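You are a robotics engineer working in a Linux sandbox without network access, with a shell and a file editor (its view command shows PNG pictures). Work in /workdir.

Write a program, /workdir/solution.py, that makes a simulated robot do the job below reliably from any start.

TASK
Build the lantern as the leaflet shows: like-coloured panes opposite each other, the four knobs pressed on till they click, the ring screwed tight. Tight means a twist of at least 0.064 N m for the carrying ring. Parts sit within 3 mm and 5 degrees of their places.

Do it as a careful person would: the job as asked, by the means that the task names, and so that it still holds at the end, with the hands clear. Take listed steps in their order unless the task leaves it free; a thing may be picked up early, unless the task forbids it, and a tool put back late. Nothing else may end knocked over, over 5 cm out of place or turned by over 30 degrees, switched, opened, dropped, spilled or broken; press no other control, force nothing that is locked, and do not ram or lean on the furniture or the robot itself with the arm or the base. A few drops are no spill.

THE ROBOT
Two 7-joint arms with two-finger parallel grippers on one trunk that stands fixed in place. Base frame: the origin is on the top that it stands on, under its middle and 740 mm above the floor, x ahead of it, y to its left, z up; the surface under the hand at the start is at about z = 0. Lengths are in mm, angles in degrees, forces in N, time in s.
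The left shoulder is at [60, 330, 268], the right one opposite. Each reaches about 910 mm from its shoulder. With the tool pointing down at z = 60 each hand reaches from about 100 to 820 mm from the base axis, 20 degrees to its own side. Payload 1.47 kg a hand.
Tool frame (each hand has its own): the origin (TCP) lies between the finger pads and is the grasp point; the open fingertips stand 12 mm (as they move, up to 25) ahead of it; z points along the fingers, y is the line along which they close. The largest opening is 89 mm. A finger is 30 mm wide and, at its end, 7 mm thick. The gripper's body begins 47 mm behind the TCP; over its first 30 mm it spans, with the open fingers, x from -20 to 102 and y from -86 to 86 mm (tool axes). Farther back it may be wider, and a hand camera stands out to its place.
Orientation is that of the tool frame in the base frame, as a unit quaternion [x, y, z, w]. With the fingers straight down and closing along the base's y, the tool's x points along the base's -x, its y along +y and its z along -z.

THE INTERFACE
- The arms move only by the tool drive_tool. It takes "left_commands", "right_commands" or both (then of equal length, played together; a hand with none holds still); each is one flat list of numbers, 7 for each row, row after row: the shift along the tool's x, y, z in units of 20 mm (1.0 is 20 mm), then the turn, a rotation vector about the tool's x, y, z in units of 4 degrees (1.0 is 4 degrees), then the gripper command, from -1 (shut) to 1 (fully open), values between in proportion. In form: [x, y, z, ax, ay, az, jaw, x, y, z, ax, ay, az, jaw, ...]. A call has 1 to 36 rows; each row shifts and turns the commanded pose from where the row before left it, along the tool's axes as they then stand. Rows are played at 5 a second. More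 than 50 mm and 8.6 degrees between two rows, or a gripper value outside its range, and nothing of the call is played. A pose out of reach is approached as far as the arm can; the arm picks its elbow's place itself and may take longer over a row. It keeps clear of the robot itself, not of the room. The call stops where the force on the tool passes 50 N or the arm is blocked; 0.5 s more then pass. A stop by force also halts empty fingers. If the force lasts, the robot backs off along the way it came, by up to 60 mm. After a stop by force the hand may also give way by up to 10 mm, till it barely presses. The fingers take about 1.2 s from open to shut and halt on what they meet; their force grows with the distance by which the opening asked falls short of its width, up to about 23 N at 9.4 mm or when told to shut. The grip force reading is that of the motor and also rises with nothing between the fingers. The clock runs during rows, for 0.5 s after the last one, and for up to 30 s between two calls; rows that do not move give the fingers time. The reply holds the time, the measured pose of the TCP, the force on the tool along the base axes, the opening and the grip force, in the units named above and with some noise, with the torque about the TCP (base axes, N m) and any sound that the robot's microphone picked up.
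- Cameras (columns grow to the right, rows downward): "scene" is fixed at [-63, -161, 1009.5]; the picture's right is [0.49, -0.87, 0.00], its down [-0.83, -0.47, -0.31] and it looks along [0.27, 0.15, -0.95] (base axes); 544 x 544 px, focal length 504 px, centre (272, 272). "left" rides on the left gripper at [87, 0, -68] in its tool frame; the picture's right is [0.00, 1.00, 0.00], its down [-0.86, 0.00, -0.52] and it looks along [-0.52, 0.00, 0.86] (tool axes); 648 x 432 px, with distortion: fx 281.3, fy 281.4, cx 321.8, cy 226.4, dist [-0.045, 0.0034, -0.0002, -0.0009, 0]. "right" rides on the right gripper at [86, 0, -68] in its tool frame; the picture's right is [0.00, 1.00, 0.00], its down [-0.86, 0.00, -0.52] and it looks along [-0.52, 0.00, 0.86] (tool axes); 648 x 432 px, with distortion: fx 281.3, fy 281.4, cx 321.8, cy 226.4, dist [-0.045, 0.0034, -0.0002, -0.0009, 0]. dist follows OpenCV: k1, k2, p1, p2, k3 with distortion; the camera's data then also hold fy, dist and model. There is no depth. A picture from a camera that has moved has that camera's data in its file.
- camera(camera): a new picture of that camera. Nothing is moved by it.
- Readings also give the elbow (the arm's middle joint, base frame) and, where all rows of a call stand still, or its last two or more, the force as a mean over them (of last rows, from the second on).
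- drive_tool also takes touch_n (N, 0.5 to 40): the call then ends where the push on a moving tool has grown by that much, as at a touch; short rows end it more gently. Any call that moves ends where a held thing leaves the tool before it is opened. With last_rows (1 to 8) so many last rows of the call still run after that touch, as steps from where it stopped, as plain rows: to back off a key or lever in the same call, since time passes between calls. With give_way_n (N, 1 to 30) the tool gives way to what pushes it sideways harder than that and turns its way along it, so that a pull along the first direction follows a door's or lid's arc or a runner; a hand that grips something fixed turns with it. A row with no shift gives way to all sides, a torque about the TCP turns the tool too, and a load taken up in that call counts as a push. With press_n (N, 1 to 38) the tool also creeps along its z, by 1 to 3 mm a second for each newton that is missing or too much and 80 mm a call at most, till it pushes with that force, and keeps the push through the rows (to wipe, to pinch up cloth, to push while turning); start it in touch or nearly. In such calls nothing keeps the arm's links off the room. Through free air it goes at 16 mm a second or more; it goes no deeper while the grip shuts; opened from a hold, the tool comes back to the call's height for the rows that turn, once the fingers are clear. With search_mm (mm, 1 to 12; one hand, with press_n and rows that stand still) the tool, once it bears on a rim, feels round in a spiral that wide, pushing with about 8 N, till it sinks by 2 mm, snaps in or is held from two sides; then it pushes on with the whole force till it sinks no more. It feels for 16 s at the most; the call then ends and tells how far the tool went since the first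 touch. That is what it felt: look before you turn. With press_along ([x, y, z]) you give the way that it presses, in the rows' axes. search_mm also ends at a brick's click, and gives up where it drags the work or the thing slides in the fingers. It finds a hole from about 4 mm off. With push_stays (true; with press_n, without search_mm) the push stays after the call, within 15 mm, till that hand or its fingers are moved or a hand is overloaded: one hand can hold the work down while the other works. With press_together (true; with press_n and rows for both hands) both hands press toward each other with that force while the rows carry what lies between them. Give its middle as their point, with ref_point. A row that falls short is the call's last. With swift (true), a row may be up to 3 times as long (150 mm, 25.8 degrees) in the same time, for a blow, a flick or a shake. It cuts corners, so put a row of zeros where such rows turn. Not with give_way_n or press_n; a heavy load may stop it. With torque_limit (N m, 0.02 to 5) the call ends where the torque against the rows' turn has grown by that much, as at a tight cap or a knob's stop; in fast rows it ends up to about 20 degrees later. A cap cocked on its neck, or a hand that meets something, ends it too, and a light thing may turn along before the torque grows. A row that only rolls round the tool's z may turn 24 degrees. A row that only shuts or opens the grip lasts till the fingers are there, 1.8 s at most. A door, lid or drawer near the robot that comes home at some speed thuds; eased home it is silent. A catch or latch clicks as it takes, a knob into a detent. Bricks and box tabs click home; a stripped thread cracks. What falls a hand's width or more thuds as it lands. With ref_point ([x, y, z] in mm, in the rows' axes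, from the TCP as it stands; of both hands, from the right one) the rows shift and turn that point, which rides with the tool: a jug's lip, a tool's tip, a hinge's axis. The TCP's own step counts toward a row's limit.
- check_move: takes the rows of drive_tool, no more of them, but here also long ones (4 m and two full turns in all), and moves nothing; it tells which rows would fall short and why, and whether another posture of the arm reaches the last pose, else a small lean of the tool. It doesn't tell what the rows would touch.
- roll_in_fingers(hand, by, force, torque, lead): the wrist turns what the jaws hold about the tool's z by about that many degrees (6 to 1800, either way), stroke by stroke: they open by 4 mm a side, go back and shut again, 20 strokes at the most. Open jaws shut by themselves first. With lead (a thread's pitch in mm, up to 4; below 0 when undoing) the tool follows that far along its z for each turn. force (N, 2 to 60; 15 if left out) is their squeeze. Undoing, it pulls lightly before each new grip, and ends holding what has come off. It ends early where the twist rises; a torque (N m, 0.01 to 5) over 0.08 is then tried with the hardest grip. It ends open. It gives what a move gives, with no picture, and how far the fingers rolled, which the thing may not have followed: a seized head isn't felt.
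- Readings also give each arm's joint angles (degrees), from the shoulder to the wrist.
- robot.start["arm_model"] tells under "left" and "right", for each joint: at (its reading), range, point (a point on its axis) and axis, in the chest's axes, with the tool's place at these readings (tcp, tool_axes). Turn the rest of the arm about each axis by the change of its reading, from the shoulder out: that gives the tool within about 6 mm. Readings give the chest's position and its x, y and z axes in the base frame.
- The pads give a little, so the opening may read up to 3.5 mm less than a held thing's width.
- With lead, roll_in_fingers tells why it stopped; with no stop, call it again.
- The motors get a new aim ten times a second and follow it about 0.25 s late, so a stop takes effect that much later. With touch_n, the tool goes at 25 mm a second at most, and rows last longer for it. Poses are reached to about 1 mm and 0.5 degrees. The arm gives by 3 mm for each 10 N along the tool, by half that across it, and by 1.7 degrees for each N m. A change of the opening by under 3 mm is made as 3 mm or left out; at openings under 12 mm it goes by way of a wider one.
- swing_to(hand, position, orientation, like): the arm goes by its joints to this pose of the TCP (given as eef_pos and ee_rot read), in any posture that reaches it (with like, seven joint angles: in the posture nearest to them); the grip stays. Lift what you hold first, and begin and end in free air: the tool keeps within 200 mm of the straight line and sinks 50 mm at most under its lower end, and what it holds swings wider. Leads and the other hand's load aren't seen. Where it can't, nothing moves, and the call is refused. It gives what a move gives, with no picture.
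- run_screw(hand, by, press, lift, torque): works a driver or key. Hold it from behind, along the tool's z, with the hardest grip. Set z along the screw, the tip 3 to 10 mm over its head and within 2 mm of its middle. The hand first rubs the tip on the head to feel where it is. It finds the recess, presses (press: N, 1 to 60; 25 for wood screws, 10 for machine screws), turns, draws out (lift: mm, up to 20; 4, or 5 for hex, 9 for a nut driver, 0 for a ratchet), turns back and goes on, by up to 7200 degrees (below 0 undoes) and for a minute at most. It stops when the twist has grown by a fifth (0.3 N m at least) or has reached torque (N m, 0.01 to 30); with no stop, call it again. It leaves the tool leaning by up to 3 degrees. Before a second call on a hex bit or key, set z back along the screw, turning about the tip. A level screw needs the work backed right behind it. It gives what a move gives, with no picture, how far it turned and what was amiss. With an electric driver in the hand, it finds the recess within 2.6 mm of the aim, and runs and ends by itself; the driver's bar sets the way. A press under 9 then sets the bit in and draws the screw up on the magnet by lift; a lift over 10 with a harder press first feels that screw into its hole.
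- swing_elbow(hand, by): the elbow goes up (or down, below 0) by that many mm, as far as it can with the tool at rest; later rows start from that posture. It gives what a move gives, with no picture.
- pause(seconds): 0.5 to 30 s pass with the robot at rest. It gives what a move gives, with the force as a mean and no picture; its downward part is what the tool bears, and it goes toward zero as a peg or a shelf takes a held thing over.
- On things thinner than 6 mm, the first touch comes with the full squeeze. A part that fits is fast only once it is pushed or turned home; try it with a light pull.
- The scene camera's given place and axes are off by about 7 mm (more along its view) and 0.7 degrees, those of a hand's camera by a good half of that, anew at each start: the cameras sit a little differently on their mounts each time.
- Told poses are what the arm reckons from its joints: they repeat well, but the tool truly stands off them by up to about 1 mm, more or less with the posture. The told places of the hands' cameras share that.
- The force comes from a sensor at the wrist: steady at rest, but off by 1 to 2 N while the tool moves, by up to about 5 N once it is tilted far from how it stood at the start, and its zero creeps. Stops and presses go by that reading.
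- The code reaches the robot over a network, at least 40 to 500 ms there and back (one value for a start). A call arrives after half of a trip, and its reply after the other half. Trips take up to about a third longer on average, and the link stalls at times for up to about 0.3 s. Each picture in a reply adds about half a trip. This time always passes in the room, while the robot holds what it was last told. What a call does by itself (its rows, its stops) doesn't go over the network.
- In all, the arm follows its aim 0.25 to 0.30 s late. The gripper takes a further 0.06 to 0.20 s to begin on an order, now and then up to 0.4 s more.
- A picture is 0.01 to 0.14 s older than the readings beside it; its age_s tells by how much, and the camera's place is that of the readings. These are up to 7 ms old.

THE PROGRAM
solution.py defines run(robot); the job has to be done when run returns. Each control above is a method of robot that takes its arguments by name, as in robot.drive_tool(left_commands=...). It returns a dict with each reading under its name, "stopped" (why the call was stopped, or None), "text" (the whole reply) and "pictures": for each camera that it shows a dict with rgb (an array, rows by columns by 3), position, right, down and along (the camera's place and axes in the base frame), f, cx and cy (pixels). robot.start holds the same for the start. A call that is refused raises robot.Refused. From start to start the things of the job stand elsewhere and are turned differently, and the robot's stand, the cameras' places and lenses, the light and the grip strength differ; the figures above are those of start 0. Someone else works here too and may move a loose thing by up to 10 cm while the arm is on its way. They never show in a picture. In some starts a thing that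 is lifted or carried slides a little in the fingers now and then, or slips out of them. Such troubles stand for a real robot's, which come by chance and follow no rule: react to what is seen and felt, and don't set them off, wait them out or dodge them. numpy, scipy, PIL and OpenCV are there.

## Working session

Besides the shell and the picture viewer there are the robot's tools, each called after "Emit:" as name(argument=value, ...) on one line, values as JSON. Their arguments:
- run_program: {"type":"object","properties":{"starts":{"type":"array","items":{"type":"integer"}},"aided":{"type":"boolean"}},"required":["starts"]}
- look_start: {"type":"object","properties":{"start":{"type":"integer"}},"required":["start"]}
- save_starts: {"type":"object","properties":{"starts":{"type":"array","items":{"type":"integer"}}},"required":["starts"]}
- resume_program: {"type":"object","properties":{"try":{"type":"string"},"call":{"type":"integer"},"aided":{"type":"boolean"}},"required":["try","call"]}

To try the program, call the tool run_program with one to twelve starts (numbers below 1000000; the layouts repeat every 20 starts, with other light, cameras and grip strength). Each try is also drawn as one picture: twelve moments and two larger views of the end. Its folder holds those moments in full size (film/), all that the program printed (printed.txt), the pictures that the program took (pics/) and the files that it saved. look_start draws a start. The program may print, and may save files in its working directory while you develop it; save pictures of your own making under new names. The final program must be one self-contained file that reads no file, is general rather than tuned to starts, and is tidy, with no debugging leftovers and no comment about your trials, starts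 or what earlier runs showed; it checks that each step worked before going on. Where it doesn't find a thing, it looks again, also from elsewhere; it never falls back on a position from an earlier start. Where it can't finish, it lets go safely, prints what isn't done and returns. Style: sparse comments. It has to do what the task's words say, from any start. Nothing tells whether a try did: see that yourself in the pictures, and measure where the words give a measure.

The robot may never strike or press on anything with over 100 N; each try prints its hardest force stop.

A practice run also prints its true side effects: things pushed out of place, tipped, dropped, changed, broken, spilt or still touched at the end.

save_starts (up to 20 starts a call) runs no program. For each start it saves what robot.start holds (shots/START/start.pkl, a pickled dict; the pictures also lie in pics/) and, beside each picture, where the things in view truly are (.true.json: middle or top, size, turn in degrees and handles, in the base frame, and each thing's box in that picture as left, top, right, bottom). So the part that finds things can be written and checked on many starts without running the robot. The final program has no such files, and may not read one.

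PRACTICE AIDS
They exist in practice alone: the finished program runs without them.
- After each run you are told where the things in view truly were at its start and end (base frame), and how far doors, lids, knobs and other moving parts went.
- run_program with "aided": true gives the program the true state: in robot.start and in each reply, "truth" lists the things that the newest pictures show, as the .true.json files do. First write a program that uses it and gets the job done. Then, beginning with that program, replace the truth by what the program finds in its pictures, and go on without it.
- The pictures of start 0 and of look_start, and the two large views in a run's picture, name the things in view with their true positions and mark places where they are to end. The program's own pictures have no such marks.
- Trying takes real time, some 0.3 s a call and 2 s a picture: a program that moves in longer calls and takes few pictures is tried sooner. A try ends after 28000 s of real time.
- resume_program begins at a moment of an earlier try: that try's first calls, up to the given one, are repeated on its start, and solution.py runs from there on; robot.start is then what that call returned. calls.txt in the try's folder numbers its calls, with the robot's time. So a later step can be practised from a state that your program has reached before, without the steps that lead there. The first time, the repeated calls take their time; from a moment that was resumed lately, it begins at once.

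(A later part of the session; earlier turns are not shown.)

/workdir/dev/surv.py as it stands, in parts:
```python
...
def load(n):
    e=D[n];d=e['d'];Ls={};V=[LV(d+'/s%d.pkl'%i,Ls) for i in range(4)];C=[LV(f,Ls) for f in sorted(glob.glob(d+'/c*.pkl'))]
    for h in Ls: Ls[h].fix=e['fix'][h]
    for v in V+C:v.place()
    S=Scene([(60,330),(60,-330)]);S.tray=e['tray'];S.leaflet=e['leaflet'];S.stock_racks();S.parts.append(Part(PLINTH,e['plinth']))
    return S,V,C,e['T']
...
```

```bash
cd /workdir && cat src/p5.py dev/dbg.py dev/mk.sh dev/lib.py dev/surv.py dev/t25.py
```

```text
# ---------------------------------------------------------------- the table and what stands on it

FELT = 12
FELT_EDGES = rectangle((-114, 114), (-354, 354), FELT, 8)
POST_HOLES = [shift(70, 170 + 50 * i, 16) for i in range(4)]
PANE_SLOTS = [shift(40, -163 - 50 * i, 16.3) for i in range(4)]
ROOF_REST = shift(-50, 250, 20)
PEGS = [(85, -85)] + [(-63, -150 - 50 * i) for i in range(4)]
LEAFLET_LEAN = turn(y=28.7)
LEAFLET_EDGES = placed(LEAFLET_LEAN, np.vstack(
    [line((0, -210, 1), (0, 210, 1), 8)] + [line((0, y, 1), (0, y, 200), 8) for y in (-210, 210)]))
WORK_AREA = (40, 680), (-620, 680)


def from_above(views, material, z, step, boxes=()):
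    """A material's map on one level: the mean over the pictures that show each place."""
    x, y = (np.arange(*limits, step) for limits in WORK_AREA)
    points = grid(x, y, [z]).reshape(len(x), len(y), 3)
    total, count = 0, 0
    for view in views:
        pixels = view.project(points)
        shown = view.inside(pixels) & (view.sample(view.maps['dark'], pixels) < 0.5)
        total = total + shown * view.sample(view.maps[material], pixels)
        count = count + shown
    values = total / np.maximum(count, 1)
    for box in boxes:
        values[box.distance(points) < 0] = -1
    return values.astype(np.float32), points


def best_match(values, points, shape, radius, yaws):
    """The flat pose at which the weights shape(x, y) agree best with the map, and how well, up to 1."""
    step = points[1, 0, 0] - points[0, 0, 0]
    side = np.arange(-(radius // step), radius // step + 1) * step
    best = -np.inf, None
    for yaw in yaws:
        weights = shape(*moved(turn(z=-yaw), grid(side, side, [0])).T[:2]).reshape(len(side), -1).astype(np.float32)
        match = cv2.filter2D(values, -1, weights / np.abs(weights).sum(), borderType=cv2.BORDER_CONSTANT)
        at = np.unravel_index(np.argmax(match), match.shape)
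        if match[at] > best[0]:
            best = match[at], flat(*points[at][:2], 0, yaw)
    return best[1], best[0]


def framed(half_x, half_y, band):
    def shape(x, y):
        out = np.maximum(np.abs(x) - half_x, np.abs(y) - half_y)
        return (out < 0) * 1.0 - (out >= 0) * (out < band)
    return shape


def find_tray(views):
    pose, match = best_match(*from_above(views, 'felt', FELT, 4), framed(114, 354, 20), 400, range(-16, 17))
    pose, matched = fit_pose(views, FELT_EDGES, pose, [6, 6, 0.01, 0.01, 0.01, 1], (4, 3, 2, 2))
    if match < 0.2 or matched < 0.08:
        raise Failed('the tray is not seen')
    return pose


def find_leaflet(views):
    def front(x, y):
        return (np.abs(y) < 210) * (np.abs(x) < 14) * np.sign(x) - (np.abs(np.abs(y) - 220) < 10) * (np.abs(x - 5) < 5)

    pose, match = best_match(*from_above(views, 'white', 0, 3), front, 240, range(-24, 25))
    if match < 0.3:
        return None
    return fit_pose(views, LEAFLET_EDGES, pose, [5, 15, 0.01, 0.01, 0.01, 2], (10, 6, 4, 2))[0]


def four_holes(view, place):
    """The flat pose near a place at which one picture shows dark holes at the four corners, and how clearly."""
    side = span(-100, 100, 1)
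    points = (grid(side, side, [0]) + place).reshape(len(side), len(side), 3)
    pixels = view.project(points)
    light = np.log(view.sample(view.image, pixels)[..., 1] + 4)
    holes = cv2.morphologyEx(light, cv2.MORPH_BLACKHAT, np.ones((15, 15), np.uint8)).clip(0, 0.5) * view.inside(pixels)
    holes = cv2.GaussianBlur(holes.astype(np.float32), (0, 0), 2.5)
    best = 0, np.eye(4)
    for yaw in np.arange(0, 90, 1.5):
        corners = np.round(moved(turn(z=yaw), [(43 * i, 43 * j, 0) for i, j in CORNERS])).astype(int)
        match = np.sort([holes[65 + x:136 + x, 65 + y:136 + y] for x, y, _ in corners], 0)[:3].mean(0)
        x, y = np.unravel_index(np.argmax(match), match.shape)
        if match[x, y] > best[0]:
            best = match[x, y], flat(*points[65 + x, 65 + y], yaw)
    return best[1], best[0]


def fit_plate(views, place, edges, height):
    """Fits the plinth's or the roof's top plate, which may lie tilted over the tray's edge."""
    fits = []
    for view in views:
        pose, clarity = four_holes(view, place)
        if clarity > 0.08:
            ray = (pose[:3, 3] - view.origin) / (view.origin[2] - place[2])
            for drop in (0, 6, 12):
                start = raised(shift(*ray * drop) @ pose, -height)
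                start = fit_pose([view], edges, start, [4, 4, 3, 5, 5, 2], (4, 3, 2))[0]
                fits.append(fit_pose(views, edges, start, [3, 3, 4, 3, 3, 2], (4, 3, 2, 2)))
    return max(fits, key=lambda fit: fit[1], default=(None, 0))


class Scene:
    """What is known of the table: the tray, the leaflet and every part."""

    def __init__(self, bases):
        self.tray = self.leaflet = None
        self.parts = []
        self.stand = [cylinder(np.eye(4), 62, 0, 230), cylinder(shift(-20), 60, 0, 1100)]
        self.bases = [cylinder(shift(*base[:2]), 66, 0, 335) for base in bases]

    def of(self, kind, *states):
        return [part for part in self.parts if part.kind is kind and (not states or part.state in states)]

    def standing(self, without=()):
        return [part for part in self.parts if part.state not in ('held', 'lost') and part not in without]

    def backdrop(self):
        return [] if self.leaflet is None else [Box(self.leaflet @ LEAFLET_LEAN, (0, 150), (-210, 210), (0, 302))]

    def furniture(self):
        boxes = self.stand + self.bases + self.backdrop()
        if self.tray is not None:
            boxes += [Box(self.tray, (-5, 85), (-335, -141), (0, 32)), Box(self.tray, (55, 85), (149, 346), (0, 32))]
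            boxes += [Box(self.tray, (-100, 0), (y - 5, y + 5), (0, 20)) for y in (225, 275)]
            boxes += [cylinder(self.tray @ shift(*peg), 2.5, 0, 24) for peg in PEGS]
        return boxes

    def ground(self):
        tray = [] if self.tray is None else [Box(self.tray, (-120, 120), (-360, 360), (-20, FELT))]
        return tray + [block(np.eye(4), 2000, -500, 0)]

    def things(self, without=()):
        return self.furniture() + [box for part in self.standing(without) for box in part.boxes()]

    def obstacles(self, without=()):
        return self.ground() + self.things(without)

    def height(self):
        return max([140] + [moved(part.pose, part.kind.points)[:, 2].max() for part in self.standing()])

    def from_edge(self, place):
        """How far a place lies outside the tray's edge; below 0 on the tray."""
        x, y, _ = np.abs(moved(inverse(self.tray), place))
        return max(x - 120, y - 360)

    def level(self, place):
        return FELT if self.from_edge(place) < 0 else 0

    def stock_racks(self):
        for kind, places in ((POST, POST_HOLES), (PANE, PANE_SLOTS), (ROOF, [ROOF_REST])):
            self.parts += [Part(kind, self.tray @ place, state='racked') for place in places]

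    def find_plinth(self, views):
        taken = [block(roof.pose, 75, -100, 100) for roof in self.of(ROOF, 'racked')] + self.furniture()
        values, points = from_above(views, 'brass', FELT + PLINTH_HEIGHT, 2, taken)
        pose, match = best_match(values, points, framed(57, 57, 24), 116, range(0, 90, 6))
        place = pose[:3, 3] + UP * (FELT + PLINTH_HEIGHT)
        pose, matched = fit_plate(self.best_views(views, place, self.of(PLINTH))[:3], place, PLINTH_EDGES, PLINTH_HEIGHT)
        log('plinth', match, matched, pose is not None and ps(pose))  #D
        return pose if match > 0.3 and matched > 0.3 else None

    def best_views(self, views, place, without=()):
        """The pictures that show a place, those from the most nearly above and most freely first."""
        around, boxes = np.vstack([circle(10, 4, 6), circle(22, 4, 6)]) + place, self.things(without)
        seen = [(view.shows(around, boxes).mean(), view) for view in views]
        rank = [(length(view.origin - place) / share ** 2, view) for share, view in seen if share > 0.4]
        return [view for _, view in sorted(rank, key=lambda entry: entry[0])]

    def evidence(self, view, without=()):
        """Maps of where a picture shows loose brass or copper; 0 where a known thing is in the way."""
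        known = self.bases + self.backdrop() + [box for part in self.standing(without) for box in part.boxes()]
        shown = ~view.hidden(known, 2.5) & ~view.hidden(view.fingers(), 0)
        border = view.hidden([Box(self.tray, (x, x), (-357, 357), (11, 11)) for x in (-117, 117)]
                             + [Box(self.tray, (-117, 117), (y, y), (11, 11)) for y in (-357, 357)], 3.5)
        brass = np.where(border, ramp(view.maps['gold'], 0.6, 1.0) - 0.4, view.maps['brass'])
        return {'brass': brass * shown, 'copper': view.maps['copper'] * shown}

    def find_small(self, views, without=()):
        """The small parts in the pictures that are not yet known, the clearest first."""
        maps = {view: self.evidence(view, without) for view in views}
        found = []
        for material in ('copper', 'brass'):
            tried = []
            for place in spots({view: maps[view][material] for view in views}):
                pair = self.best_views(views, place, without)[:2]
                if (not pair or any(length(place - other) < 12 for other in tried)
                        or any(box.distance(place) < 5 for part in found for box in part.boxes())):
                    continue
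                tried.append(place)
                for kind in (RING, KNOB) if material == 'brass' else (BURNER,):
                    patches = [Patch(view, kind, place, maps[view][material], 12 + kind.half.max()) for view in pair]
                    part = self.identify(patches, place)
                    if part is not None:
                        found.append(part)
                        break
        return distinct(found)

    def identify(self, patches, place):
        """The part as the patches show it, or None."""
        kind = patches[0].kind
        near_edge = abs(self.from_edge(place)) < 14 + 2 * kind.half.max()
        levels = (0, FELT) if near_edge else (self.level(place),)
        fits = [refine(patches, guess.pose, False) for level in levels for guess in guesses(patches[0], place, level, False)[:2]]
        part = max(fits, key=lambda fit: fit.score)
        if min(patch.fill(part.pose) for patch in patches) < 0.15 * (not near_edge):
            return None
        floor = self.level(part.middle)
        sunk = abs(moved(part.pose, kind.points)[:, 2].min() - floor) > 3
        starts = [part] + guesses(patches[0], place, 0 if near_edge else floor, True)[:3]
        free = max((refine(patches, start.pose, True) for start in starts), key=lambda fit: fit.score)
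        if len(patches) > 1 and (sunk or free.score > 1.1 * part.score):
            part, part.leaning = free, True
        fill, contrast = np.mean([(patch.fill(part.pose), patch.contrast(part.pose)) for patch in patches], 0)
        log('  ident', kind.name, part.middle, ps(part.pose)[-20:], 'lean', part.leaning, '%.0f/%.0f fill %.2f con %.2f' % (part.score, free.score, fill, contrast))  #D
        part.score *= contrast
        return part if fill > 0.7 and contrast > 0.8 and -4 < part.middle[2] - floor < 45 else None


def spots(maps):
    """Places where the pictures agree that the material lies on the table or the tray, the strongest first."""
    x, y = (np.arange(*limits, 2) for limits in WORK_AREA)
    best = np.full((len(x), len(y)), -1.0)
    heights = np.zeros(best.shape)
    for z in (8, 20, 30):
        points = grid(x, y, [z]).reshape(len(x), len(y), 3)
        total, count = 0, 0.3
        for view, values in maps.items():
            pixels = view.project(points)
            weight = view.inside(pixels) * (view.origin[2] / length(points - view.origin)) ** 6
            seen = view.sample(values, pixels)
            total, count = total + weight * seen, count + weight * np.abs(seen)
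        blobs = cv2.GaussianBlur(total / count, (0, 0), 2)
        heights[blobs > best] = z
        best = np.maximum(best, blobs)
    found = []
    while best.max() > 0.1 and len(found) < 40:
        i, j = np.unravel_index(np.argmax(best), best.shape)
        found.append(np.array([x[i], y[j], heights[i, j]]))
        cv2.circle(best, (int(j), int(i)), 7, -1, -1)
    return found


def distinct(parts):
    """The best of each group of sightings that overlap."""
    kept = []
    for part in sorted(parts, key=lambda part: -part.score):
        if all(min(box.distance(part.middle) for box in other.boxes()) > 4 for other in kept):
            kept.append(part)
    return kept


import pickle, time
np.set_printoptions(suppress=True,linewidth=170,precision=1)
LOG=open('log.txt','w');NPIC=[0]
def log(*a): print(*a,file=LOG,flush=True)
def ps(p): return '(%.1f %.1f %.1f | yaw %.1f tilt %.1f dir %.0f)'%(*p[:3,3],heading(p[:3,0]),tilt(p),heading(p[:3,2]))
def note(h,o):
    r=h.reply;ex=[l.split('; the commanded pose')[0].replace('the force on the tool changed by as much as was asked','touch') for l in r['text'].split('\n') if not l.startswith(('left_','right_','chest','time'))]
    log('  %5.1f'%r['time'],h.name[0],h.pose[:3,3],'e',h.pose[:3,3]-h.aim[:3,3],'F',h.force,'Tz',h.torque[2],'op',h.opening,o or '',*ex)
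def keep(h,r,v,tag):
    NPIC[0]+=1;n='%03d_%s'%(NPIC[0],tag);r=dict(r);r['state']={k:x for k,x in h.reply.items() if k not in('pictures','text','truth')}
    r['fix']=h.lens.fix.copy();r['offset']=np.median(h.lens.offsets,0);v.truth=r.get('truth');v.name=n
    pickle.dump(r,open(n+'.pkl','wb'));log('  pic',n)
#!/bin/bash
# dev/mk.sh [experiment]  -> solution.py with the dev lines
cd /workdir; cat src/p1.py dev/dbg.py $(ls src/p[2-9].py) $1 > solution.py; python3 -m py_compile solution.py
import pickle,glob,sys,time,re,os
sys.path.insert(0,'/workdir/dev')
from mont import mont
for _f in sorted(glob.glob('/workdir/src/p*.py')): exec(compile(open(_f).read(),_f,'exec'))
VERB=[0]
def log(*a):
    if VERB[0]: print(*a)
np.set_printoptions(suppress=True,linewidth=170,precision=2)
def LV(n,lenses):
    r=pickle.load(open(n if n.endswith('.pkl') else '/workdir/runs/'+n+'.pkl','rb'));h,c=list(r['pictures'].items())[0]
    st=r['state'];v=View(c,lenses.setdefault(h,Lens()),np.array(st[h+'_eef_pos']),st[h+'_opening']);v.truth=r.get('truth');v.hand=h;v.state=st;v.name=n;return v
def draw(v,X,s=2,box=None,col=(255,0,255),m=12,size=None):
    uv=v.project(np.asarray(X)[:,:3]);im=v.rgb[:,:,::-1]
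    if box is None: box=(0,0,im.shape[1],im.shape[0])
    if box=='auto':
        lo=np.clip(uv.min(0)-m,0,[640,424]).astype(int);hi=np.maximum((uv.max(0)+m).astype(int),lo+8);box=(*lo,*hi)
    im=np.ascontiguousarray(im[box[1]:box[3],box[0]:box[2]])
    if size: s=size/max(im.shape[:2])
    im=cv2.resize(im,None,fx=s,fy=s,interpolation=cv2.INTER_CUBIC)
    for u in ((uv-box[:2]+.5)*s-.5).clip(-99,3000): cv2.circle(im,(int(u[0]*16),int(u[1]*16)),12,col,-1,cv2.LINE_AA,4)
    return im
def cut(v,o,a,b,ar,br,s=10,step=5,gamma=.8):
    i=np.arange(ar[0],ar[1],1/s);j=np.arange(br[1],br[0],-1/s)
    X=np.array(o,float)+i[None,:,None]*np.array(a,float)+j[:,None,None]*np.array(b,float)
    uv=v.project(X).astype(np.float32)
    im=cv2.remap(v.rgb[:,:,::-1].copy(),uv[...,0],uv[...,1],cv2.INTER_CUBIC)
    im=(255*(im/255.)**gamma).astype(np.uint8);ov=im.copy()
    for x in range(-(-ar[0]//step)*step,ar[1],step):
        X=int((x-ar[0])*s);cv2.line(ov,(X,0),(X,im.shape[0]),(255,255,0),1);cv2.putText(im,str(x),(X+2,12),0,.38,(0,255,255),1)
    for y in range(-(-br[0]//step)*step,br[1],step):
        Y=int((br[1]-y)*s);cv2.line(ov,(0,Y),(im.shape[1],Y),(255,255,0),1);cv2.putText(im,str(y),(2,Y-2),0,.38,(0,255,255),1)
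    return cv2.addWeighted(im,.75,ov,.25,0)
def TT(v,k): return [t for t in v.truth if k in t['name']]
def tpose(t): return flat(*t['centre'][:2],t['foot_top_z'][0],t['yaw'])
def ps(p): return '(%.1f %.1f %.1f | yaw %.1f tilt %.1f dir %.0f)'%(*p[:3,3],heading(p[:3,0]),tilt(p),heading(p[:3,2]))
exec(open('/workdir/dev/lib.py').read())
D=pickle.load(open('/workdir/dev/surv.pkl','rb'))
def load(n):
    e=D[n];d=e['d'];Ls={};V=[LV(d+'/s%d.pkl'%i,Ls) for i in range(4)];C=[LV(f,Ls) for f in sorted(glob.glob(d+'/c*.pkl'))]
    for h in Ls: Ls[h].fix=e['fix'][h]
    for v in V+C:v.place()
    S=Scene([(60,330),(60,-330)]);S.tray=e['tray'];S.leaflet=e['leaflet'];S.stock_racks();S.parts.append(Part(PLINTH,e['plinth']))
    return S,V,C,e['T']
def show(P,pose,size=220):
    v=P.view;Z=3;n=P.values.shape[0]
    im=cv2.warpAffine(v.rgb[:,:,::-1].copy(),np.c_[np.eye(2)/Z,P.corner],(n,n),flags=cv2.INTER_CUBIC|cv2.WARP_INVERSE_MAP)
    m=cv2.cvtColor(((P.values+1)*127).astype(np.uint8),cv2.COLOR_GRAY2BGR);c=cv2.findContours(P.outline(pose),cv2.RETR_LIST,cv2.CHAIN_APPROX_NONE)[0]
    o=[]
    for i in(im,m):
        if i is m: cv2.drawContours(i,c,-1,(255,0,255),1)
        k=n//6;o.append(cv2.resize(i[k:-k,k:-k],(size,size),interpolation=cv2.INTER_AREA))
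    return np.vstack(o)
exec(open('/workdir/dev/surv.py').read())
NAME={'knob':'knob','ring':'carrying','burner':'burner'};VERB[0]=len(sys.argv)>1
FF={}
for n in [int(a) for a in sys.argv[1:]] or sorted(D):
    S,V,C,T=load(n);t0=time.time();F=S.find_small(V+C);o=[];FF[n]=[(p.kind.name,p.pose,p.leaning) for p in F]
    for p in F:
        t=min([t for t in T if NAME[p.kind.name] in t['name']],key=lambda t:length(p.middle-t['centre']));dd=length(p.middle-t['centre'])
        o.append('%s%s %.1f t%+.0f d%+.0f'%(p.kind.name[0],'L'*p.leaning,dd,tilt(p.pose)-t['tilt'],(heading(p.pose[:3,2])-t['yaw']+90+180)%360-180)+(' FALSE%s'%p.middle.round() if dd>8 else ''))
    print(n,' | '.join(o),[t['centre'] for t in T if any(k in t['name'] for k in NAME.values()) and min(length(p.middle-t['centre']) for p in F)>8],round(time.time()-t0,1))
if len(sys.argv)==1: pickle.dump(FF,open('dev/found.pkl','wb'))
```

```bash
cd /workdir && cat dev/e4.py dev/wrap0.py dev/e7.py dev/lg.sh dev/mont.py && ls runs shots/0 start0/pics
```

```text
def run(robot):
    Lh,Rh=Hand(robot,'left'),Hand(robot,'right');U=np.array([0,0,1.])
    # portraits
    Lh.swing([330,130,330],rz(180)@DOWN)
    p,R=view([330,130,400],300,90,90);Rh.swing(p,R);Rh.snap('g0')
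    Lh.swing([330,130,330],rz(90)@DOWN);Rh.snap('g1');Lh.grip(16);Rh.snap('g2')
    Rh.swing([330,-400,330],rz(-90)@DOWN)
    # plinth
    P=np.array([296,64,50.]);R=rz(100)@DOWN
    Lh.grip(60);Lh.swing(P+U*100,R);Lh.go(P+U*(tip(42)+.8),v=20);Lh.grip(0);Lh.by(U*20,v=5,wait=3);tlog(Lh.snap('plinth_held'),'plinth')
    P=np.array([300,70,50.]);Lh.go(P+U*45,rz(90)@DOWN,v=10,w=3);Lh.go(P+U*20,v=3,touch_n=6);Lh.grip(60);Lh.by(U*70);tlog(Lh.snap('plinth_down'),'plinth')
    # burner
    R=rz(90)@DOWN;B=np.array([417,97,44.])
    Lh.go(B+U*70,R);Lh.snap('burner_pre');Lh.go(B+U*8,v=20);Lh.grip(0);Lh.by(U*60);Lh.snap('burner_held')
    Lh.go(P+U*55);Lh.snap('burner_over');Lh.go(P+U*34,v=2,touch_n=4);Lh.grip(56);Lh.by(U*100);tlog(Lh.snap('burner_down'),'burner')
    # posts
    Lh.grip(32)
    for i,(a,b) in enumerate([(1,-1),(-1,-1),(1,1),(-1,1)]):
        S=np.array([401,266+50*i,124.]);Lh.go([Lh.p[0],Lh.p[1],210]);Lh.go(S+U*60);Lh.snap('post%d_pre'%i);Lh.go(S+U*2,v=20);Lh.grip(0)
        Lh.by(U*20,v=5);Lh.go(S+U*160);Lh.snap('post%d_held'%i)
        T=P+[43*a,43*b,96];Lh.go([T[0],T[1],284]);Lh.go(T+U*22,wait=1);Lh.snap('post%d_over'%i);Lh.go(T-U*3,v=2,touch_n=5)
        if Lh.p[2]>T[2]+3: Lh.press(10,search_mm=3)
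        Lh.grip(32);Lh.by(U*70);tlog(Lh.snap('post%d_down'%i),'post')
    Lh.swing([330,400,330],rz(90)@DOWN)
    Rh.grip(22)
    for i,(a,b) in enumerate([(0,1),(0,-1),(1,0),(-1,0)]):
        S=np.array([371,-67-50*i,109.]);R=rz(-180)@DOWN
        Rh.swing(S+U*150,R);Rh.go(S+U*50);Rh.snap('pane%d_pre'%i);Rh.go(S+U*5,v=15);Rh.grip(0);Rh.by(U*20,v=5);Rh.go(S+U*175);Rh.snap('pane%d_held'%i)
        T=P+[43*a,43*b,98];R=rz(-180 if b else -90)@DOWN
        Rh.swing(T+U*130,R);Rh.go(T+U*113,wait=1);Rh.snap('pane%d_over'%i);Rh.go(T+U*80,v=2,touch_n=4)
        if Rh.p[2]>T[2]+83: Rh.press(8,search_mm=3)
        Rh.go([Rh.p[0],Rh.p[1],T[2]-3],v=5,touch_n=6)
        Rh.grip(22);Rh.by(U*110);tlog(Rh.snap('pane%d_down'%i),'pane')
    Rh.swing([330,-400,330],rz(-90)@DOWN)
    Lh.grip(44);R=rz(180)@DOWN
    Lh.swing(P+U*190,R);Lh.snap('pins')
    S=np.array([281,346,84.]);Lh.swing(S+U*160,R);Lh.go(S+U*60);Lh.snap('roof_pre');Lh.go(S+U*9,v=15);Lh.grip(0);Lh.by(U*20,v=5,wait=2);Lh.go(S+U*180);tlog(Lh.snap('roof_held'),'roof')
    T=P+U*(94+64+9);Lh.go([T[0],T[1],264]);Lh.go(T+U*24,wait=1);Lh.snap('roof_over');Lh.go(T-U*4,v=2,touch_n=6);Lh.grip(44);Lh.by(U*70);r=Lh.snap('roof_down');tlog(r,'')
np.set_printoptions(suppress=True,linewidth=170,precision=1)
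LOG=open('log.txt','w')
def log(*a): print(*a,file=LOG,flush=True)
def tip(w): return np.sqrt(55**2-(w/2-8.93)**2)-30
class Hand:
    def __init__(s,robot,name):
        s.robot=robot;s.name=name;st=robot.start
        s.arm=Arm(st['arm_model'][name],np.array([0,0,268.]));s.read(st);s.sync();s.jaw=1. if s.opening>80 else (-1 if st[name+'_finger_force']>10 else (s.opening-43.9)/44.9)
    def read(s,r):
        n=s.name;s.r=r;s.mp=np.array(r[n+'_eef_pos']);s.mR=Rot.from_quat(r[n+'_ee_rot']).as_matrix();s.q=np.array(r[n+'_joint angles']);s.opening=r[n+'_opening'];s.F=np.array(r[n+'_wrist_force'])
    def sync(s): s.p,s.R=s.mp.copy(),s.mR.copy()
    def note(s,t):
        r=s.r;ex=[l for l in r['text'].split('\n') if not l.startswith(('left','right','chest','time'))]
        log('%5.1f'%r['time'],s.name,t,s.mp,(s.mp-s.p),'F',s.F,'T',r[s.name+'_ft_torque'],'op',s.opening,r[s.name+'_finger_force'],ex)
    def drive(s,rows,tag='',**k):
        s.read(s.robot.drive_tool(**{s.name+'_commands':[float(x) for r in rows for x in r]},**k));s.note(tag)
        if s.r['stopped'] or 'press_n' in k: s.sync()
    def go(s,p,R=None,v=40,w=8,wait=0,tag='go',**k):
        p=np.array(p,float);R1=s.R if R is None else R
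        rv=Rot.from_matrix(s.R.T@R1).as_rotvec();d=p-s.p
        n=int(min(36-wait,max(1,np.ceil(np.linalg.norm(d)/v),np.ceil(np.degrees(np.linalg.norm(rv))/w))))
        rows=[list((s.R@Rot.from_rotvec(rv*i/n).as_matrix()).T@d/n/20)+list(np.degrees(rv)/n/4)+[s.jaw] for i in range(n)]+[[0]*6+[s.jaw]]*wait
        s.p,s.R=p,R1;s.drive(rows,tag,**k)
    def by(s,d,**k): s.go(s.p+d,**k)
    def grip(s,w):
        s.jaw=float(np.clip((w-43.9)/44.9,-1,1)) if w>0 else -1.;s.drive([[0]*6+[s.jaw]],'grip')
    def press(s,f,n=8,**k): s.drive([[0]*6+[s.jaw]]*n,'press',press_n=f,**k)
    def swing(s,p,R):
        p=np.array(p,float);Q=s.arm.postures(p,R)
        Q.sort(key=lambda q:s.arm.strain(q)[0]+np.abs(q-s.q).max()/150)
        for q in Q[:3]:
            try: r=s.robot.swing_to(hand=s.name,position=[float(x) for x in p],orientation=[float(x) for x in Rot.from_matrix(R).as_quat()],like=[float(x) for x in q])
            except s.robot.Refused as e: log('refused',q,e);continue
            s.read(r);s.p,s.R=p,R;s.note('swing %s'%q.round())
            if r['stopped']: s.sync()
            return
        raise RuntimeError('no swing')
    def snap(s,name):
        r=s.robot.camera(camera=s.name);r['state']={k:v for k,v in s.r.items() if k not in('pictures','text')}
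        pickle.dump(r,open(name+'.pkl','wb'));log('snap',name)
        return r
def truth(r,name): return [t for t in r['truth'] if name in t['name']]
def tlog(r,name):
    for t in truth(r,name): log('   T',t['name'],t['centre'],t['yaw'],t['tilt'])
U=np.array([0,0,1.])
def dirv(a): return rz(a)[:,0]
def run(robot):
    Lh,Rh=Hand(robot,'left'),Hand(robot,'right');H=Rh
    Lh.swing([330,400,330],rz(90)@DOWN)
    def pick(c,a,n,w=26):
        R=rz(a+180)@DOWN;p=np.array(c,float)+7*dirv(a);p[2]=38.7
        H.grip(w);H.swing(p+U*150,R);H.go(p+U*20);H.go(p,v=4,touch_n=5);H.grip(0);H.by(U*30,v=10);H.snap(n+'_held');H.by(U*190)
    def put(P,n,f,az=-90):
        R=rz(az)@ry(87)@DOWN;m=R@np.array([-20,0,19.4]);P=np.array(P,float)
        H.swing(P+U*90-m,R);H.go(P+U*18-m,v=20,wait=2);H.snap(n+'_over');Lh.snap(n+'_overL');H.go(P-U*2-m,v=1,touch_n=f)
    R=rz(-90)@DOWN;H.swing([343,27,250],R);H.snap('k3_loose');H.go([343,27,149+8+25],v=10,touch_n=5);H.grip(0);H.by(U*30,v=4);H.snap('k3_reheld');H.by(U*60)
    Lh.swing([330,400,330],rz(90)@DOWN)
    H.go([343,113,270],rz(-135)@DOWN);H.go([343,113,205],wait=2);H.snap('k3_over2');H.go([343,113,175],v=1,touch_n=2);H.grip(30);H.by(U*50);H.snap('k3_loose2');H.grip(0)
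    H.go([343,113,195],v=1,touch_n=1.5);H.by(-U*12,v=.5,touch_n=25);H.by(U*80);tlog(H.snap('k3_done'),'knob')
    # upright knob, pressed in the grip
    H.grip(30);R=rz(-90)@DOWN;H.swing([192,-257,260],R);H.go([192,-257,60]);H.go([192,-257,33],v=5,touch_n=5);H.grip(0);H.by(U*30,v=10);H.snap('k1_held');H.by(U*200)
    H.swing([257,113,270],rz(-45)@DOWN);H.go([257,113,205],wait=2);H.snap('k1_over');H.go([257,113,175],v=1,touch_n=2);H.press(25,n=20);H.grip(30);H.by(U*90);tlog(H.snap('k1_done'),'knob')
    # ring
    a=-50;R=rz(a+180)@DOWN;p=np.array([447.7,-122,38.7])-10*dirv(a)
    H.swing(p+U*170,R);H.go(p+U*30);H.go(p,v=4,touch_n=5);H.grip(0);H.by(U*40,v=10);tlog(H.snap('r_held'),'carrying')
    R=rz(-90)@ry(15)@DOWN;H.go([340,-45,90],R);H.snap('r_2');H.by(-U*55,v=3,touch_n=3);H.grip(46);H.by(U*40);r=H.snap('r_down');tlog(r,'carrying')
    c=np.array(truth(r,'carrying')[0]['centre'])+[0,6,0];R=rz(-90)@DOWN;H.go([c[0],c[1],80],R);H.snap('r_pre');H.go([c[0],c[1],13+tip(36)],v=4,touch_n=5);H.grip(0);H.by(U*30,v=10);tlog(H.snap('r_held2'),'carrying');H.by(-U*30*0+[0,-60,0]);H.by(U*220)
    R=rz(-90)@ry(99)@DOWN;m=R@np.array([-29.6,0,tip(36)-4.4-4.7]);P=np.array([300.5,70,209]);H.swing(P+U*70-m,R);H.go(P+U*16-m,v=20,wait=2);tlog(H.snap('r_over'),'carrying')
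    p,R=view([300,70,225],230,270,70);Lh.swing(p,R);Lh.snap('r_overL')
    H.go(P-U*2-m,v=1,touch_n=2);Lh.snap('r_touchL');H.grip(50);H.by(U*70);tlog(Lh.snap('r_looseL'),'carrying')
    Lh.swing([330,400,330],rz(90)@DOWN);H.grip(20);H.swing([300.5,70,330],rz(-180)@DOWN);H.snap('r_loose')
cut -c1-330 $1/log.txt | sed 's/the commanded pose now[^"]*//; s/the force on the tool changed by as much as was asked/touch/' | grep -v '^snap' | sed 's/ T \[[^]]*\]//'
import cv2,sys,numpy as np
def mont(ims,out,cols=2,scale=1.0,rot=False):
    ims=[cv2.imread(i) if isinstance(i,str) else i for i in ims]
    if rot: ims=[cv2.rotate(i,cv2.ROTATE_180) for i in ims]
    if scale!=1: ims=[cv2.resize(i,None,fx=scale,fy=scale,interpolation=cv2.INTER_CUBIC if scale>1 else cv2.INTER_AREA) for i in ims]
    h=max(i.shape[0] for i in ims); w=max(i.shape[1] for i in ims)
    rows=(len(ims)+cols-1)//cols
    M=np.zeros((rows*h,cols*w,3),np.uint8)
    for k,i in enumerate(ims):
        M[k//cols*h:k//cols*h+i.shape[0],k%cols*w:k%cols*w+i.shape[1]]=i
    cv2.imwrite(out,M)
if __name__=='__main__':
    mont(sys.argv[4:],sys.argv[1],int(sys.argv[2]),float(sys.argv[3]))
runs:
002_start3
003_start0
004_start0
005_start11
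005_start12
005_start18
005_start6
006_start12
007_start20
007_start21
007_start22
007_start23
007_start24
007_start25
007_start26
007_start27
007_start28
007_start29
008_start30
008_start31
008_start32
008_start34
008_start35
008_start36
008_start38
008_start39
009_start12
010_start12
011_start12
012_start0

shots/0:
pics
start.pkl

start0/pics:
000_left.json
000_left.png
000_right.json
000_right.png
000_scene.json
000_scene.png
```

View /workdir/start0/pics/000_scene.png

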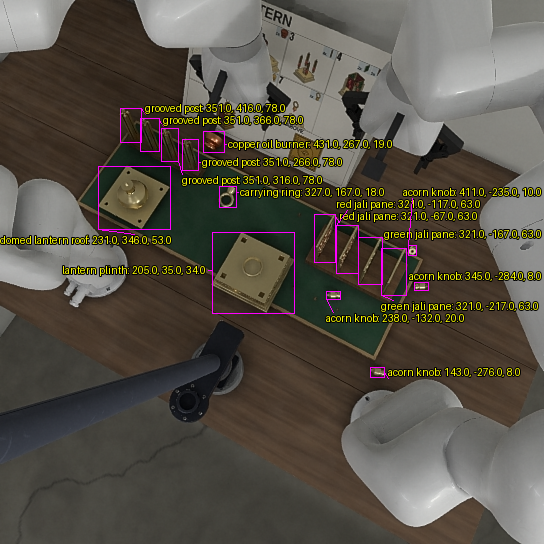

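```bash
cd /workdir && tail -32 runs/011_start12/calls.txt | cut -c1-150; bash dev/lg.sh runs/011_start12 | tail -40; python3 -c "
import json,glob
for n in range(20):
    T=json.load(open(glob.glob('shots/%d/pics/*scene.true.json'%n)[0]))
    T=T if isinstance(T,list) else T.get('things',T)
    if n==0: print(T[0])
    print(n,[(t['name'][:1]+t['name'].split()[-1][:1],[round(c) for c in t['centre']],round(t.get('tilt',0)),round(t['yaw'])) for t in T if any(k in t['name'] for k in('knob','ring','burner','plinth'))])
"
```

```text
256 392.9 s drive_tool
257 394.4 s drive_tool
258 395.8 s drive_tool
259 395.8 s camera
260 400.1 s drive_tool
261 400.2 s camera
262 402.6 s drive_tool
263 404.0 s drive_tool
264 404.8 s drive_tool
265 404.9 s camera
266 406.4 s drive_tool
267 406.4 s camera
268 409.3 s drive_tool
269 410.7 s drive_tool
270 411.9 s drive_tool
271 412.0 s camera
272 413.1 s drive_tool
273 414.9 s drive_tool
274 418.2 s swing_to
275 419.8 s drive_tool
276 419.9 s camera
277 424.5 s swing_to
278 424.5 s camera
279 428.8 s drive_tool
280 428.9 s camera
281 430.3 s drive_tool
282 431.3 s drive_tool
283 431.4 s camera
284 436.0 s swing_to
285 437.2 s drive_tool
286 442.2 s swing_to
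287 442.2 s camera
368.1 right go [ 195.9 -253.7  307.8] [ 3.9  3.3 44.8] F [0.5 0.2 0.2] op 0.0 22.7 []
370.8 right swing [ 66.   1.  -0. 108.   0.  70. -69.] [257.2 113.7 270.2] [0.2 0.7 0.2] F [0.1 0.  0.2] op 0.0 23.0 []
372.2 right go [257.1 112.6 205. ] [ 0.1 -0.4  0. ] F [0.3 0.1 0.2] op 0.0 22.4 []
377.9 right go [256.8 113.2 182.4] [-0.2  0.2  7.4] F [-0.4 -0.3  1. ] op 0.0 22.4 ["stopped in row 25 (right hand): touch; "]
382.5 right press [259.1 117.9 182. ] [ 2.3  4.7 -0.4] F [-2.1 -4.6 25.8] op 0.0 22.2 []
384.8 right grip [258.7 117.  182.5] [-0.4 -0.9  0.5] F [-0.1  0.   0.4] op 30.7 0.0 []
386.0 right go [258.  114.3 255.5] [ -1.1  -3.6 -16.5] F [ 0.1 -0.2  0.2] op 30.7 0.1 []
   T acorn knob [192.0, -257.0, 13.0] 169.0 0
   T acorn knob [343.0, 113.0, 163.0] -145.0 0
   T acorn knob [257.0, 27.0, 161.0] -101.0 0
   T acorn knob [380.0, -259.0, 20.0] -118.0 87
389.9 right swing [ 30.  -5.  -0. 126.   0.  59.  79.] [ 441.9 -114.7  209.1] [ 0.6 -0.4  0.4] F [0.2 0.  0.3] op 30.7 0.1 []
391.3 right go [ 441.4 -114.2   69.7] [0.1 0.1 1. ] F [0.4 0.3 0.2] op 30.7 0.0 []
392.9 right go [ 441.3 -114.1   56.8] [ 0.   0.2 18.1] F [ 0.1 -0.1  0.9] op 30.7 0.2 ["stopped in row 5 (right hand): touch; "]
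394.4 right grip [ 441.2 -114.1   56.8] [-0.1  0.   0. ] F [-0.1  0.   0.3] op 0.0 22.7 []
395.8 right go [ 440.9 -114.3   97.2] [-0.4 -0.2  0.4] F [0.1 0.  0.4] op 0.0 22.6 []
   T carrying ring [458.0, -134.0, 14.0] 43.0 117
400.1 right go [340.1 -44.6  90. ] [0.1 0.4 0. ] F [0.2 0.  0.6] op 0.0 22.7 []
402.6 right go [340.2 -44.9  68.9] [ 0.2  0.1 33.9] F [-0.1  0.5  1.5] op 0.0 23.2 ["stopped in row 9 (right hand): touch; "]
404.0 right grip [340.  -44.7  69.2] [-0.2  0.2  0.3] F [0.3 0.1 1.5] op 45.9 0.0 []
404.8 right go [339.5 -44.6 108.6] [-0.7  0.3 -0.3] F [-0.4  0.2  0.7] op 45.9 0.0 []
   T carrying ring [458.0, -134.0, 14.0] 43.0 117
406.4 right go [ 458.9 -127.2   80.2] [0.9 0.8 0.2] F [0.  0.1 0.5] op 45.9 0.0 []
409.3 right go [ 458.6 -127.    37.4] [0.6 1.  0.2] F [-0.1 -0.1  0.2] op 45.9 0.0 []
410.7 right grip [ 458.9 -127.1   37.6] [0.9 0.9 0.4] F [ 0.6 -0.5  0.4] op 18.9 28.1 []
411.9 right go [ 457.8 -127.    67.4] [-0.2  1.   0.2] F [ 0.   0.4 -0.2] op 18.9 27.7 []
   T carrying ring [461.0, -135.0, 42.0] 20.0 104
413.1 right go [ 458.4 -187.    67.5] [0.4 1.  0.3] F [ 0.5 -0.1 -0.5] op 18.9 27.8 []
414.9 right go [ 458.  -186.7  287.5] [0.  1.3 0.3] F [ 0.1  0.1 -0.8] op 18.9 27.9 []
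418.2 right swing [  34.  -15.   -2.  159.  122.   79. -150.] [300.6  50.8 305.3] [ 0.1  0.4 -0.6] F [1.1 1.4 2.3] op 18.9 28.6 []
419.8 right go [300.4  50.4 252. ] [-0.1 -0.   0.1] F [1.2 1.2 2.6] op 18.9 28.1 []
   T carrying ring [304.0, 76.0, 249.0] 33.0 155
424.5 left swing [  5. -49.  -2. 152.  38.  78.  85.] [299.7 175.9 305.7] [-0.3  0.2  0.5] F [-0.6  0.1  0.6] op 44.8 0.0 []
428.8 right go [300.4  49.9 234.1] [-0.1 -0.5  0.2] F [1.  1.3 2.5] op 18.9 27.8 []
430.3 right grip [300.4  49.9 234. ] [-0.1 -0.5  0.1] F [1.3 1.4 3. ] op 50.7 0.0 ['heard: thud']
431.3 right go [300.2  50.4 303.9] [-0.3 -0.   0. ] F [1.1 1.1 2.6] op 50.7 0.0 []
   T carrying ring [327.0, -15.0, 18.0] 53.0 99
436.0 left swing [ -15.  -39.    0.  134.    0.   85. -105.] [330.7 400.1 329.8] [ 0.7  0.1 -0.2] F [-0.7  0.   0.3] op 44.8 0.1 []
437.2 right grip [300.5  49.6 304. ] [ 0.  -0.8  0.1] F [1.2 1.3 2.7] op 20.7 0.0 []
442.2 right swing [ 59.  -2.   0. 103.   0.  79.  59.] [300.7  70.5 330.2] [0.2 0.5 0.2] F [0.2 0.  0.3] op 20.7 0.0 []
{'name': 'lantern plinth', 'centre': [205.0, 35.0, 34.0], 'size': [128.0, 128.0, 43.0], 'yaw': -179.0, 'tilt': 0, 'foot_top_z': [12.0, 55.0], 'box': [212, 232, 294, 313]}
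0 [('lp', [205, 35, 34], 0, -179), ('cb', [431, 267, 19], 75, -70), ('ak', [411, -235, 10], 137, -8), ('ak', [143, -276, 8], 87, -167), ('ak', [238, -132, 20], 87, -138), ('ak', [345, -284, 8], 87, 120), ('cr', [327, 167, 18], 99, -89)]
1 [('lp', [226, 157, 34], 0, 46), ('cb', [398, 159, 28], 0, -170), ('ak', [285, -111, 20], 87, 146), ('ak', [249, -13, 20], 87, 153), ('ak', [303, 14, 20], 87, -160), ('ak', [298, -226, 8], 87, -47), ('cr', [339, 303, 18], 99, -147)]
2 [('lp', [189, 138, 34], 0, -116), ('cb', [350, 30, 28], 0, -147), ('ak', [223, -235, 20], 87, -145), ('ak', [251, -87, 20], 87, -116), ('ak', [169, -44, 20], 87, 179), ('ak', [267, -327, 8], 87, -103), ('cr', [408, 128, 13], 79, -121)]
3 [('lp', [194, -71, 31], 8, -177), ('cb', [341, 179, 28], 0, 150), ('ak', [305, -236, 20], 87, -100), ('ak', [195, 147, 8], 87, 88), ('ak', [406, -250, 20], 87, -94), ('ak', [188, 116, 8], 87, 122), ('cr', [434, 115, 18], 100, 74)]
4 [('lp', [232, 163, 34], 0, 37), ('cb', [349, 24, 28], 0, 111), ('ak', [207, -156, 8], 87, -100), ('ak', [200, 3, 8], 87, -158), ('ak', [458, -239, 20], 87, 180), ('ak', [274, -247, 20], 87, 145), ('cr', [452, 268, 15], 110, 37)]
5 [('lp', [238, -8, 34], 0, -89), ('cb', [421, 190, 19], 76, -82), ('ak', [184, -99, 20], 87, 117), ('ak', [218, 96, 20], 87, -102), ('ak', [249, -141, 20], 87, 119), ('ak', [267, -355, 20], 87, -136), ('cr', [282, 118, 18], 99, 133)]
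6 [('lp', [266, 114, 34], 0, 28), ('cb', [435, 11, 28], 0, -167), ('ak', [227, -166, 20], 87, -31), ('ak', [307, -106, 20], 87, -59), ('ak', [303, -174, 20], 87, -23), ('ak', [283, -19, 20], 87, 35), ('cr', [466, 294, 6], 99, 12)]
7 [('lp', [241, 86, 34], 0, 37), ('cb', [488, 229, 19], 76, 50), ('ak', [268, -127, 20], 87, -157), ('ak', [408, -265, 20], 87, -141), ('ak', [193, -186, 8], 87, 111), ('ak', [476, -226, 8], 92, -12), ('cr', [400, 188, 18], 99, 17)]
8 [('lp', [221, -78, 34], 0, -55), ('cb', [421, 44, 19], 76, -67), ('ak', [184, -237, 20], 87, 35), ('ak', [204, -293, 20], 87, 76), ('ak', [255, -210, 20], 87, -76), ('ak', [362, -402, 20], 87, 139), ('cr', [404, -76, 13], 120, 108)]
9 [('lp', [238, 41, 34], 0, -88), ('cb', [391, -67, 28], 0, -38), ('ak', [219, 137, 20], 87, 124), ('ak', [189, -70, 20], 87, 173), ('ak', [257, -111, 20], 87, 168), ('ak', [154, -241, 9], 131, -171), ('cr', [364, 68, 18], 99, 56)]
10 [('lp', [196, 47, 32], 8, -13), ('cb', [355, 123, 28], 0, -112), ('ak', [279, -98, 20], 87, -39), ('ak', [231, -98, 20], 87, 179), ('ak', [192, -123, 8], 87, 61), ('ak', [271, -130, 20], 87, 115), ('cr', [343, 217, 18], 99, -62)]
11 [('lp', [253, 33, 34], 0, 12), ('cb', [323, 154, 28], 0, 146), ('ak', [215, -159, 20], 87, 162), ('ak', [309, -274, 11], 67, -59), ('ak', [196, -233, 8], 87, 158), ('ak', [439, -284, 8], 87, 64), ('cr', [404, -26, 18], 99, -109)]
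12 [('lp', [296, 64, 34], 0, -170), ('cb', [417, 97, 28], 0, -3), ('ak', [442, -258, 20], 87, -160), ('ak', [225, -61, 20], 87, -153), ('ak', [380, -259, 20], 87, -118), ('cr', [457, -133, 14], 114, 40)]
13 [('lp', [241, 97, 34], 0, 98), ('cb', [442, 147, 28], 0, 90), ('ak', [295, -190, 20], 87, 77), ('ak', [447, -241, 20], 87, -138), ('ak', [315, -140, 20], 87, 168), ('ak', [272, -59, 20], 87, 157), ('cr', [448, 11, 18], 99, 173)]
14 [('lp', [168, 66, 34], 0, 113), ('cb', [384, 81, 28], 0, -122), ('ak', [212, -337, 20], 87, 146), ('ak', [395, -285, 20], 87, 98), ('ak', [143, -240, 8], 87, -166), ('ak', [270, -117, 20], 87, 160), ('cr', [360, -10, 18], 99, 30)]
15 [('lp', [241, -4, 34], 0, -90), ('cb', [434, -80, 18], 77, 111), ('ak', [168, -154, 20], 87, -147), ('ak', [223, 101, 20], 87, -145), ('ak', [173, -352, 20], 87, -60), ('ak', [202, -264, 20], 87, 88), ('cr', [410, -148, 13], 118, 139)]
16 [('lp', [153, 186, 31], 7, 102), ('cb', [282, 244, 28], 0, 118), ('ak', [226, -298, 8], 92, -39), ('cr', [338, 59, 18], 99, 146)]
17 [('lp', [182, 49, 34], 0, 57), ('cb', [338, 117, 28], 0, 153), ('ak', [176, -153, 20], 87, -103), ('ak', [276, -339, 20], 87, 175), ('ak', [191, -68, 20], 87, -120), ('ak', [392, -337, 20], 87, -167), ('cr', [406, 194, 15], 76, -104)]
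18 [('lp', [306, 141, 34], 0, -97), ('cb', [479, -171, 19], 76, -81), ('ak', [183, -107, 8], 87, -137), ('ak', [272, -15, 20], 87, -24), ('ak', [183, -74, 8], 92, 162), ('ak', [230, -144, 20], 87, -33), ('cr', [455, 221, 14], 115, 41)]
19 [('lp', [218, 174, 34], 0, 7), ('cb', [478, 171, 18], 76, 42), ('ak', [212, -244, 20], 87, 137), ('ak', [438, -254, 20], 87, -96), ('ak', [166, 24, 8], 87, 9), ('ak', [308, 65, 20], 87, -104), ('cr', [462, -99, 13], 120, 55)]
```

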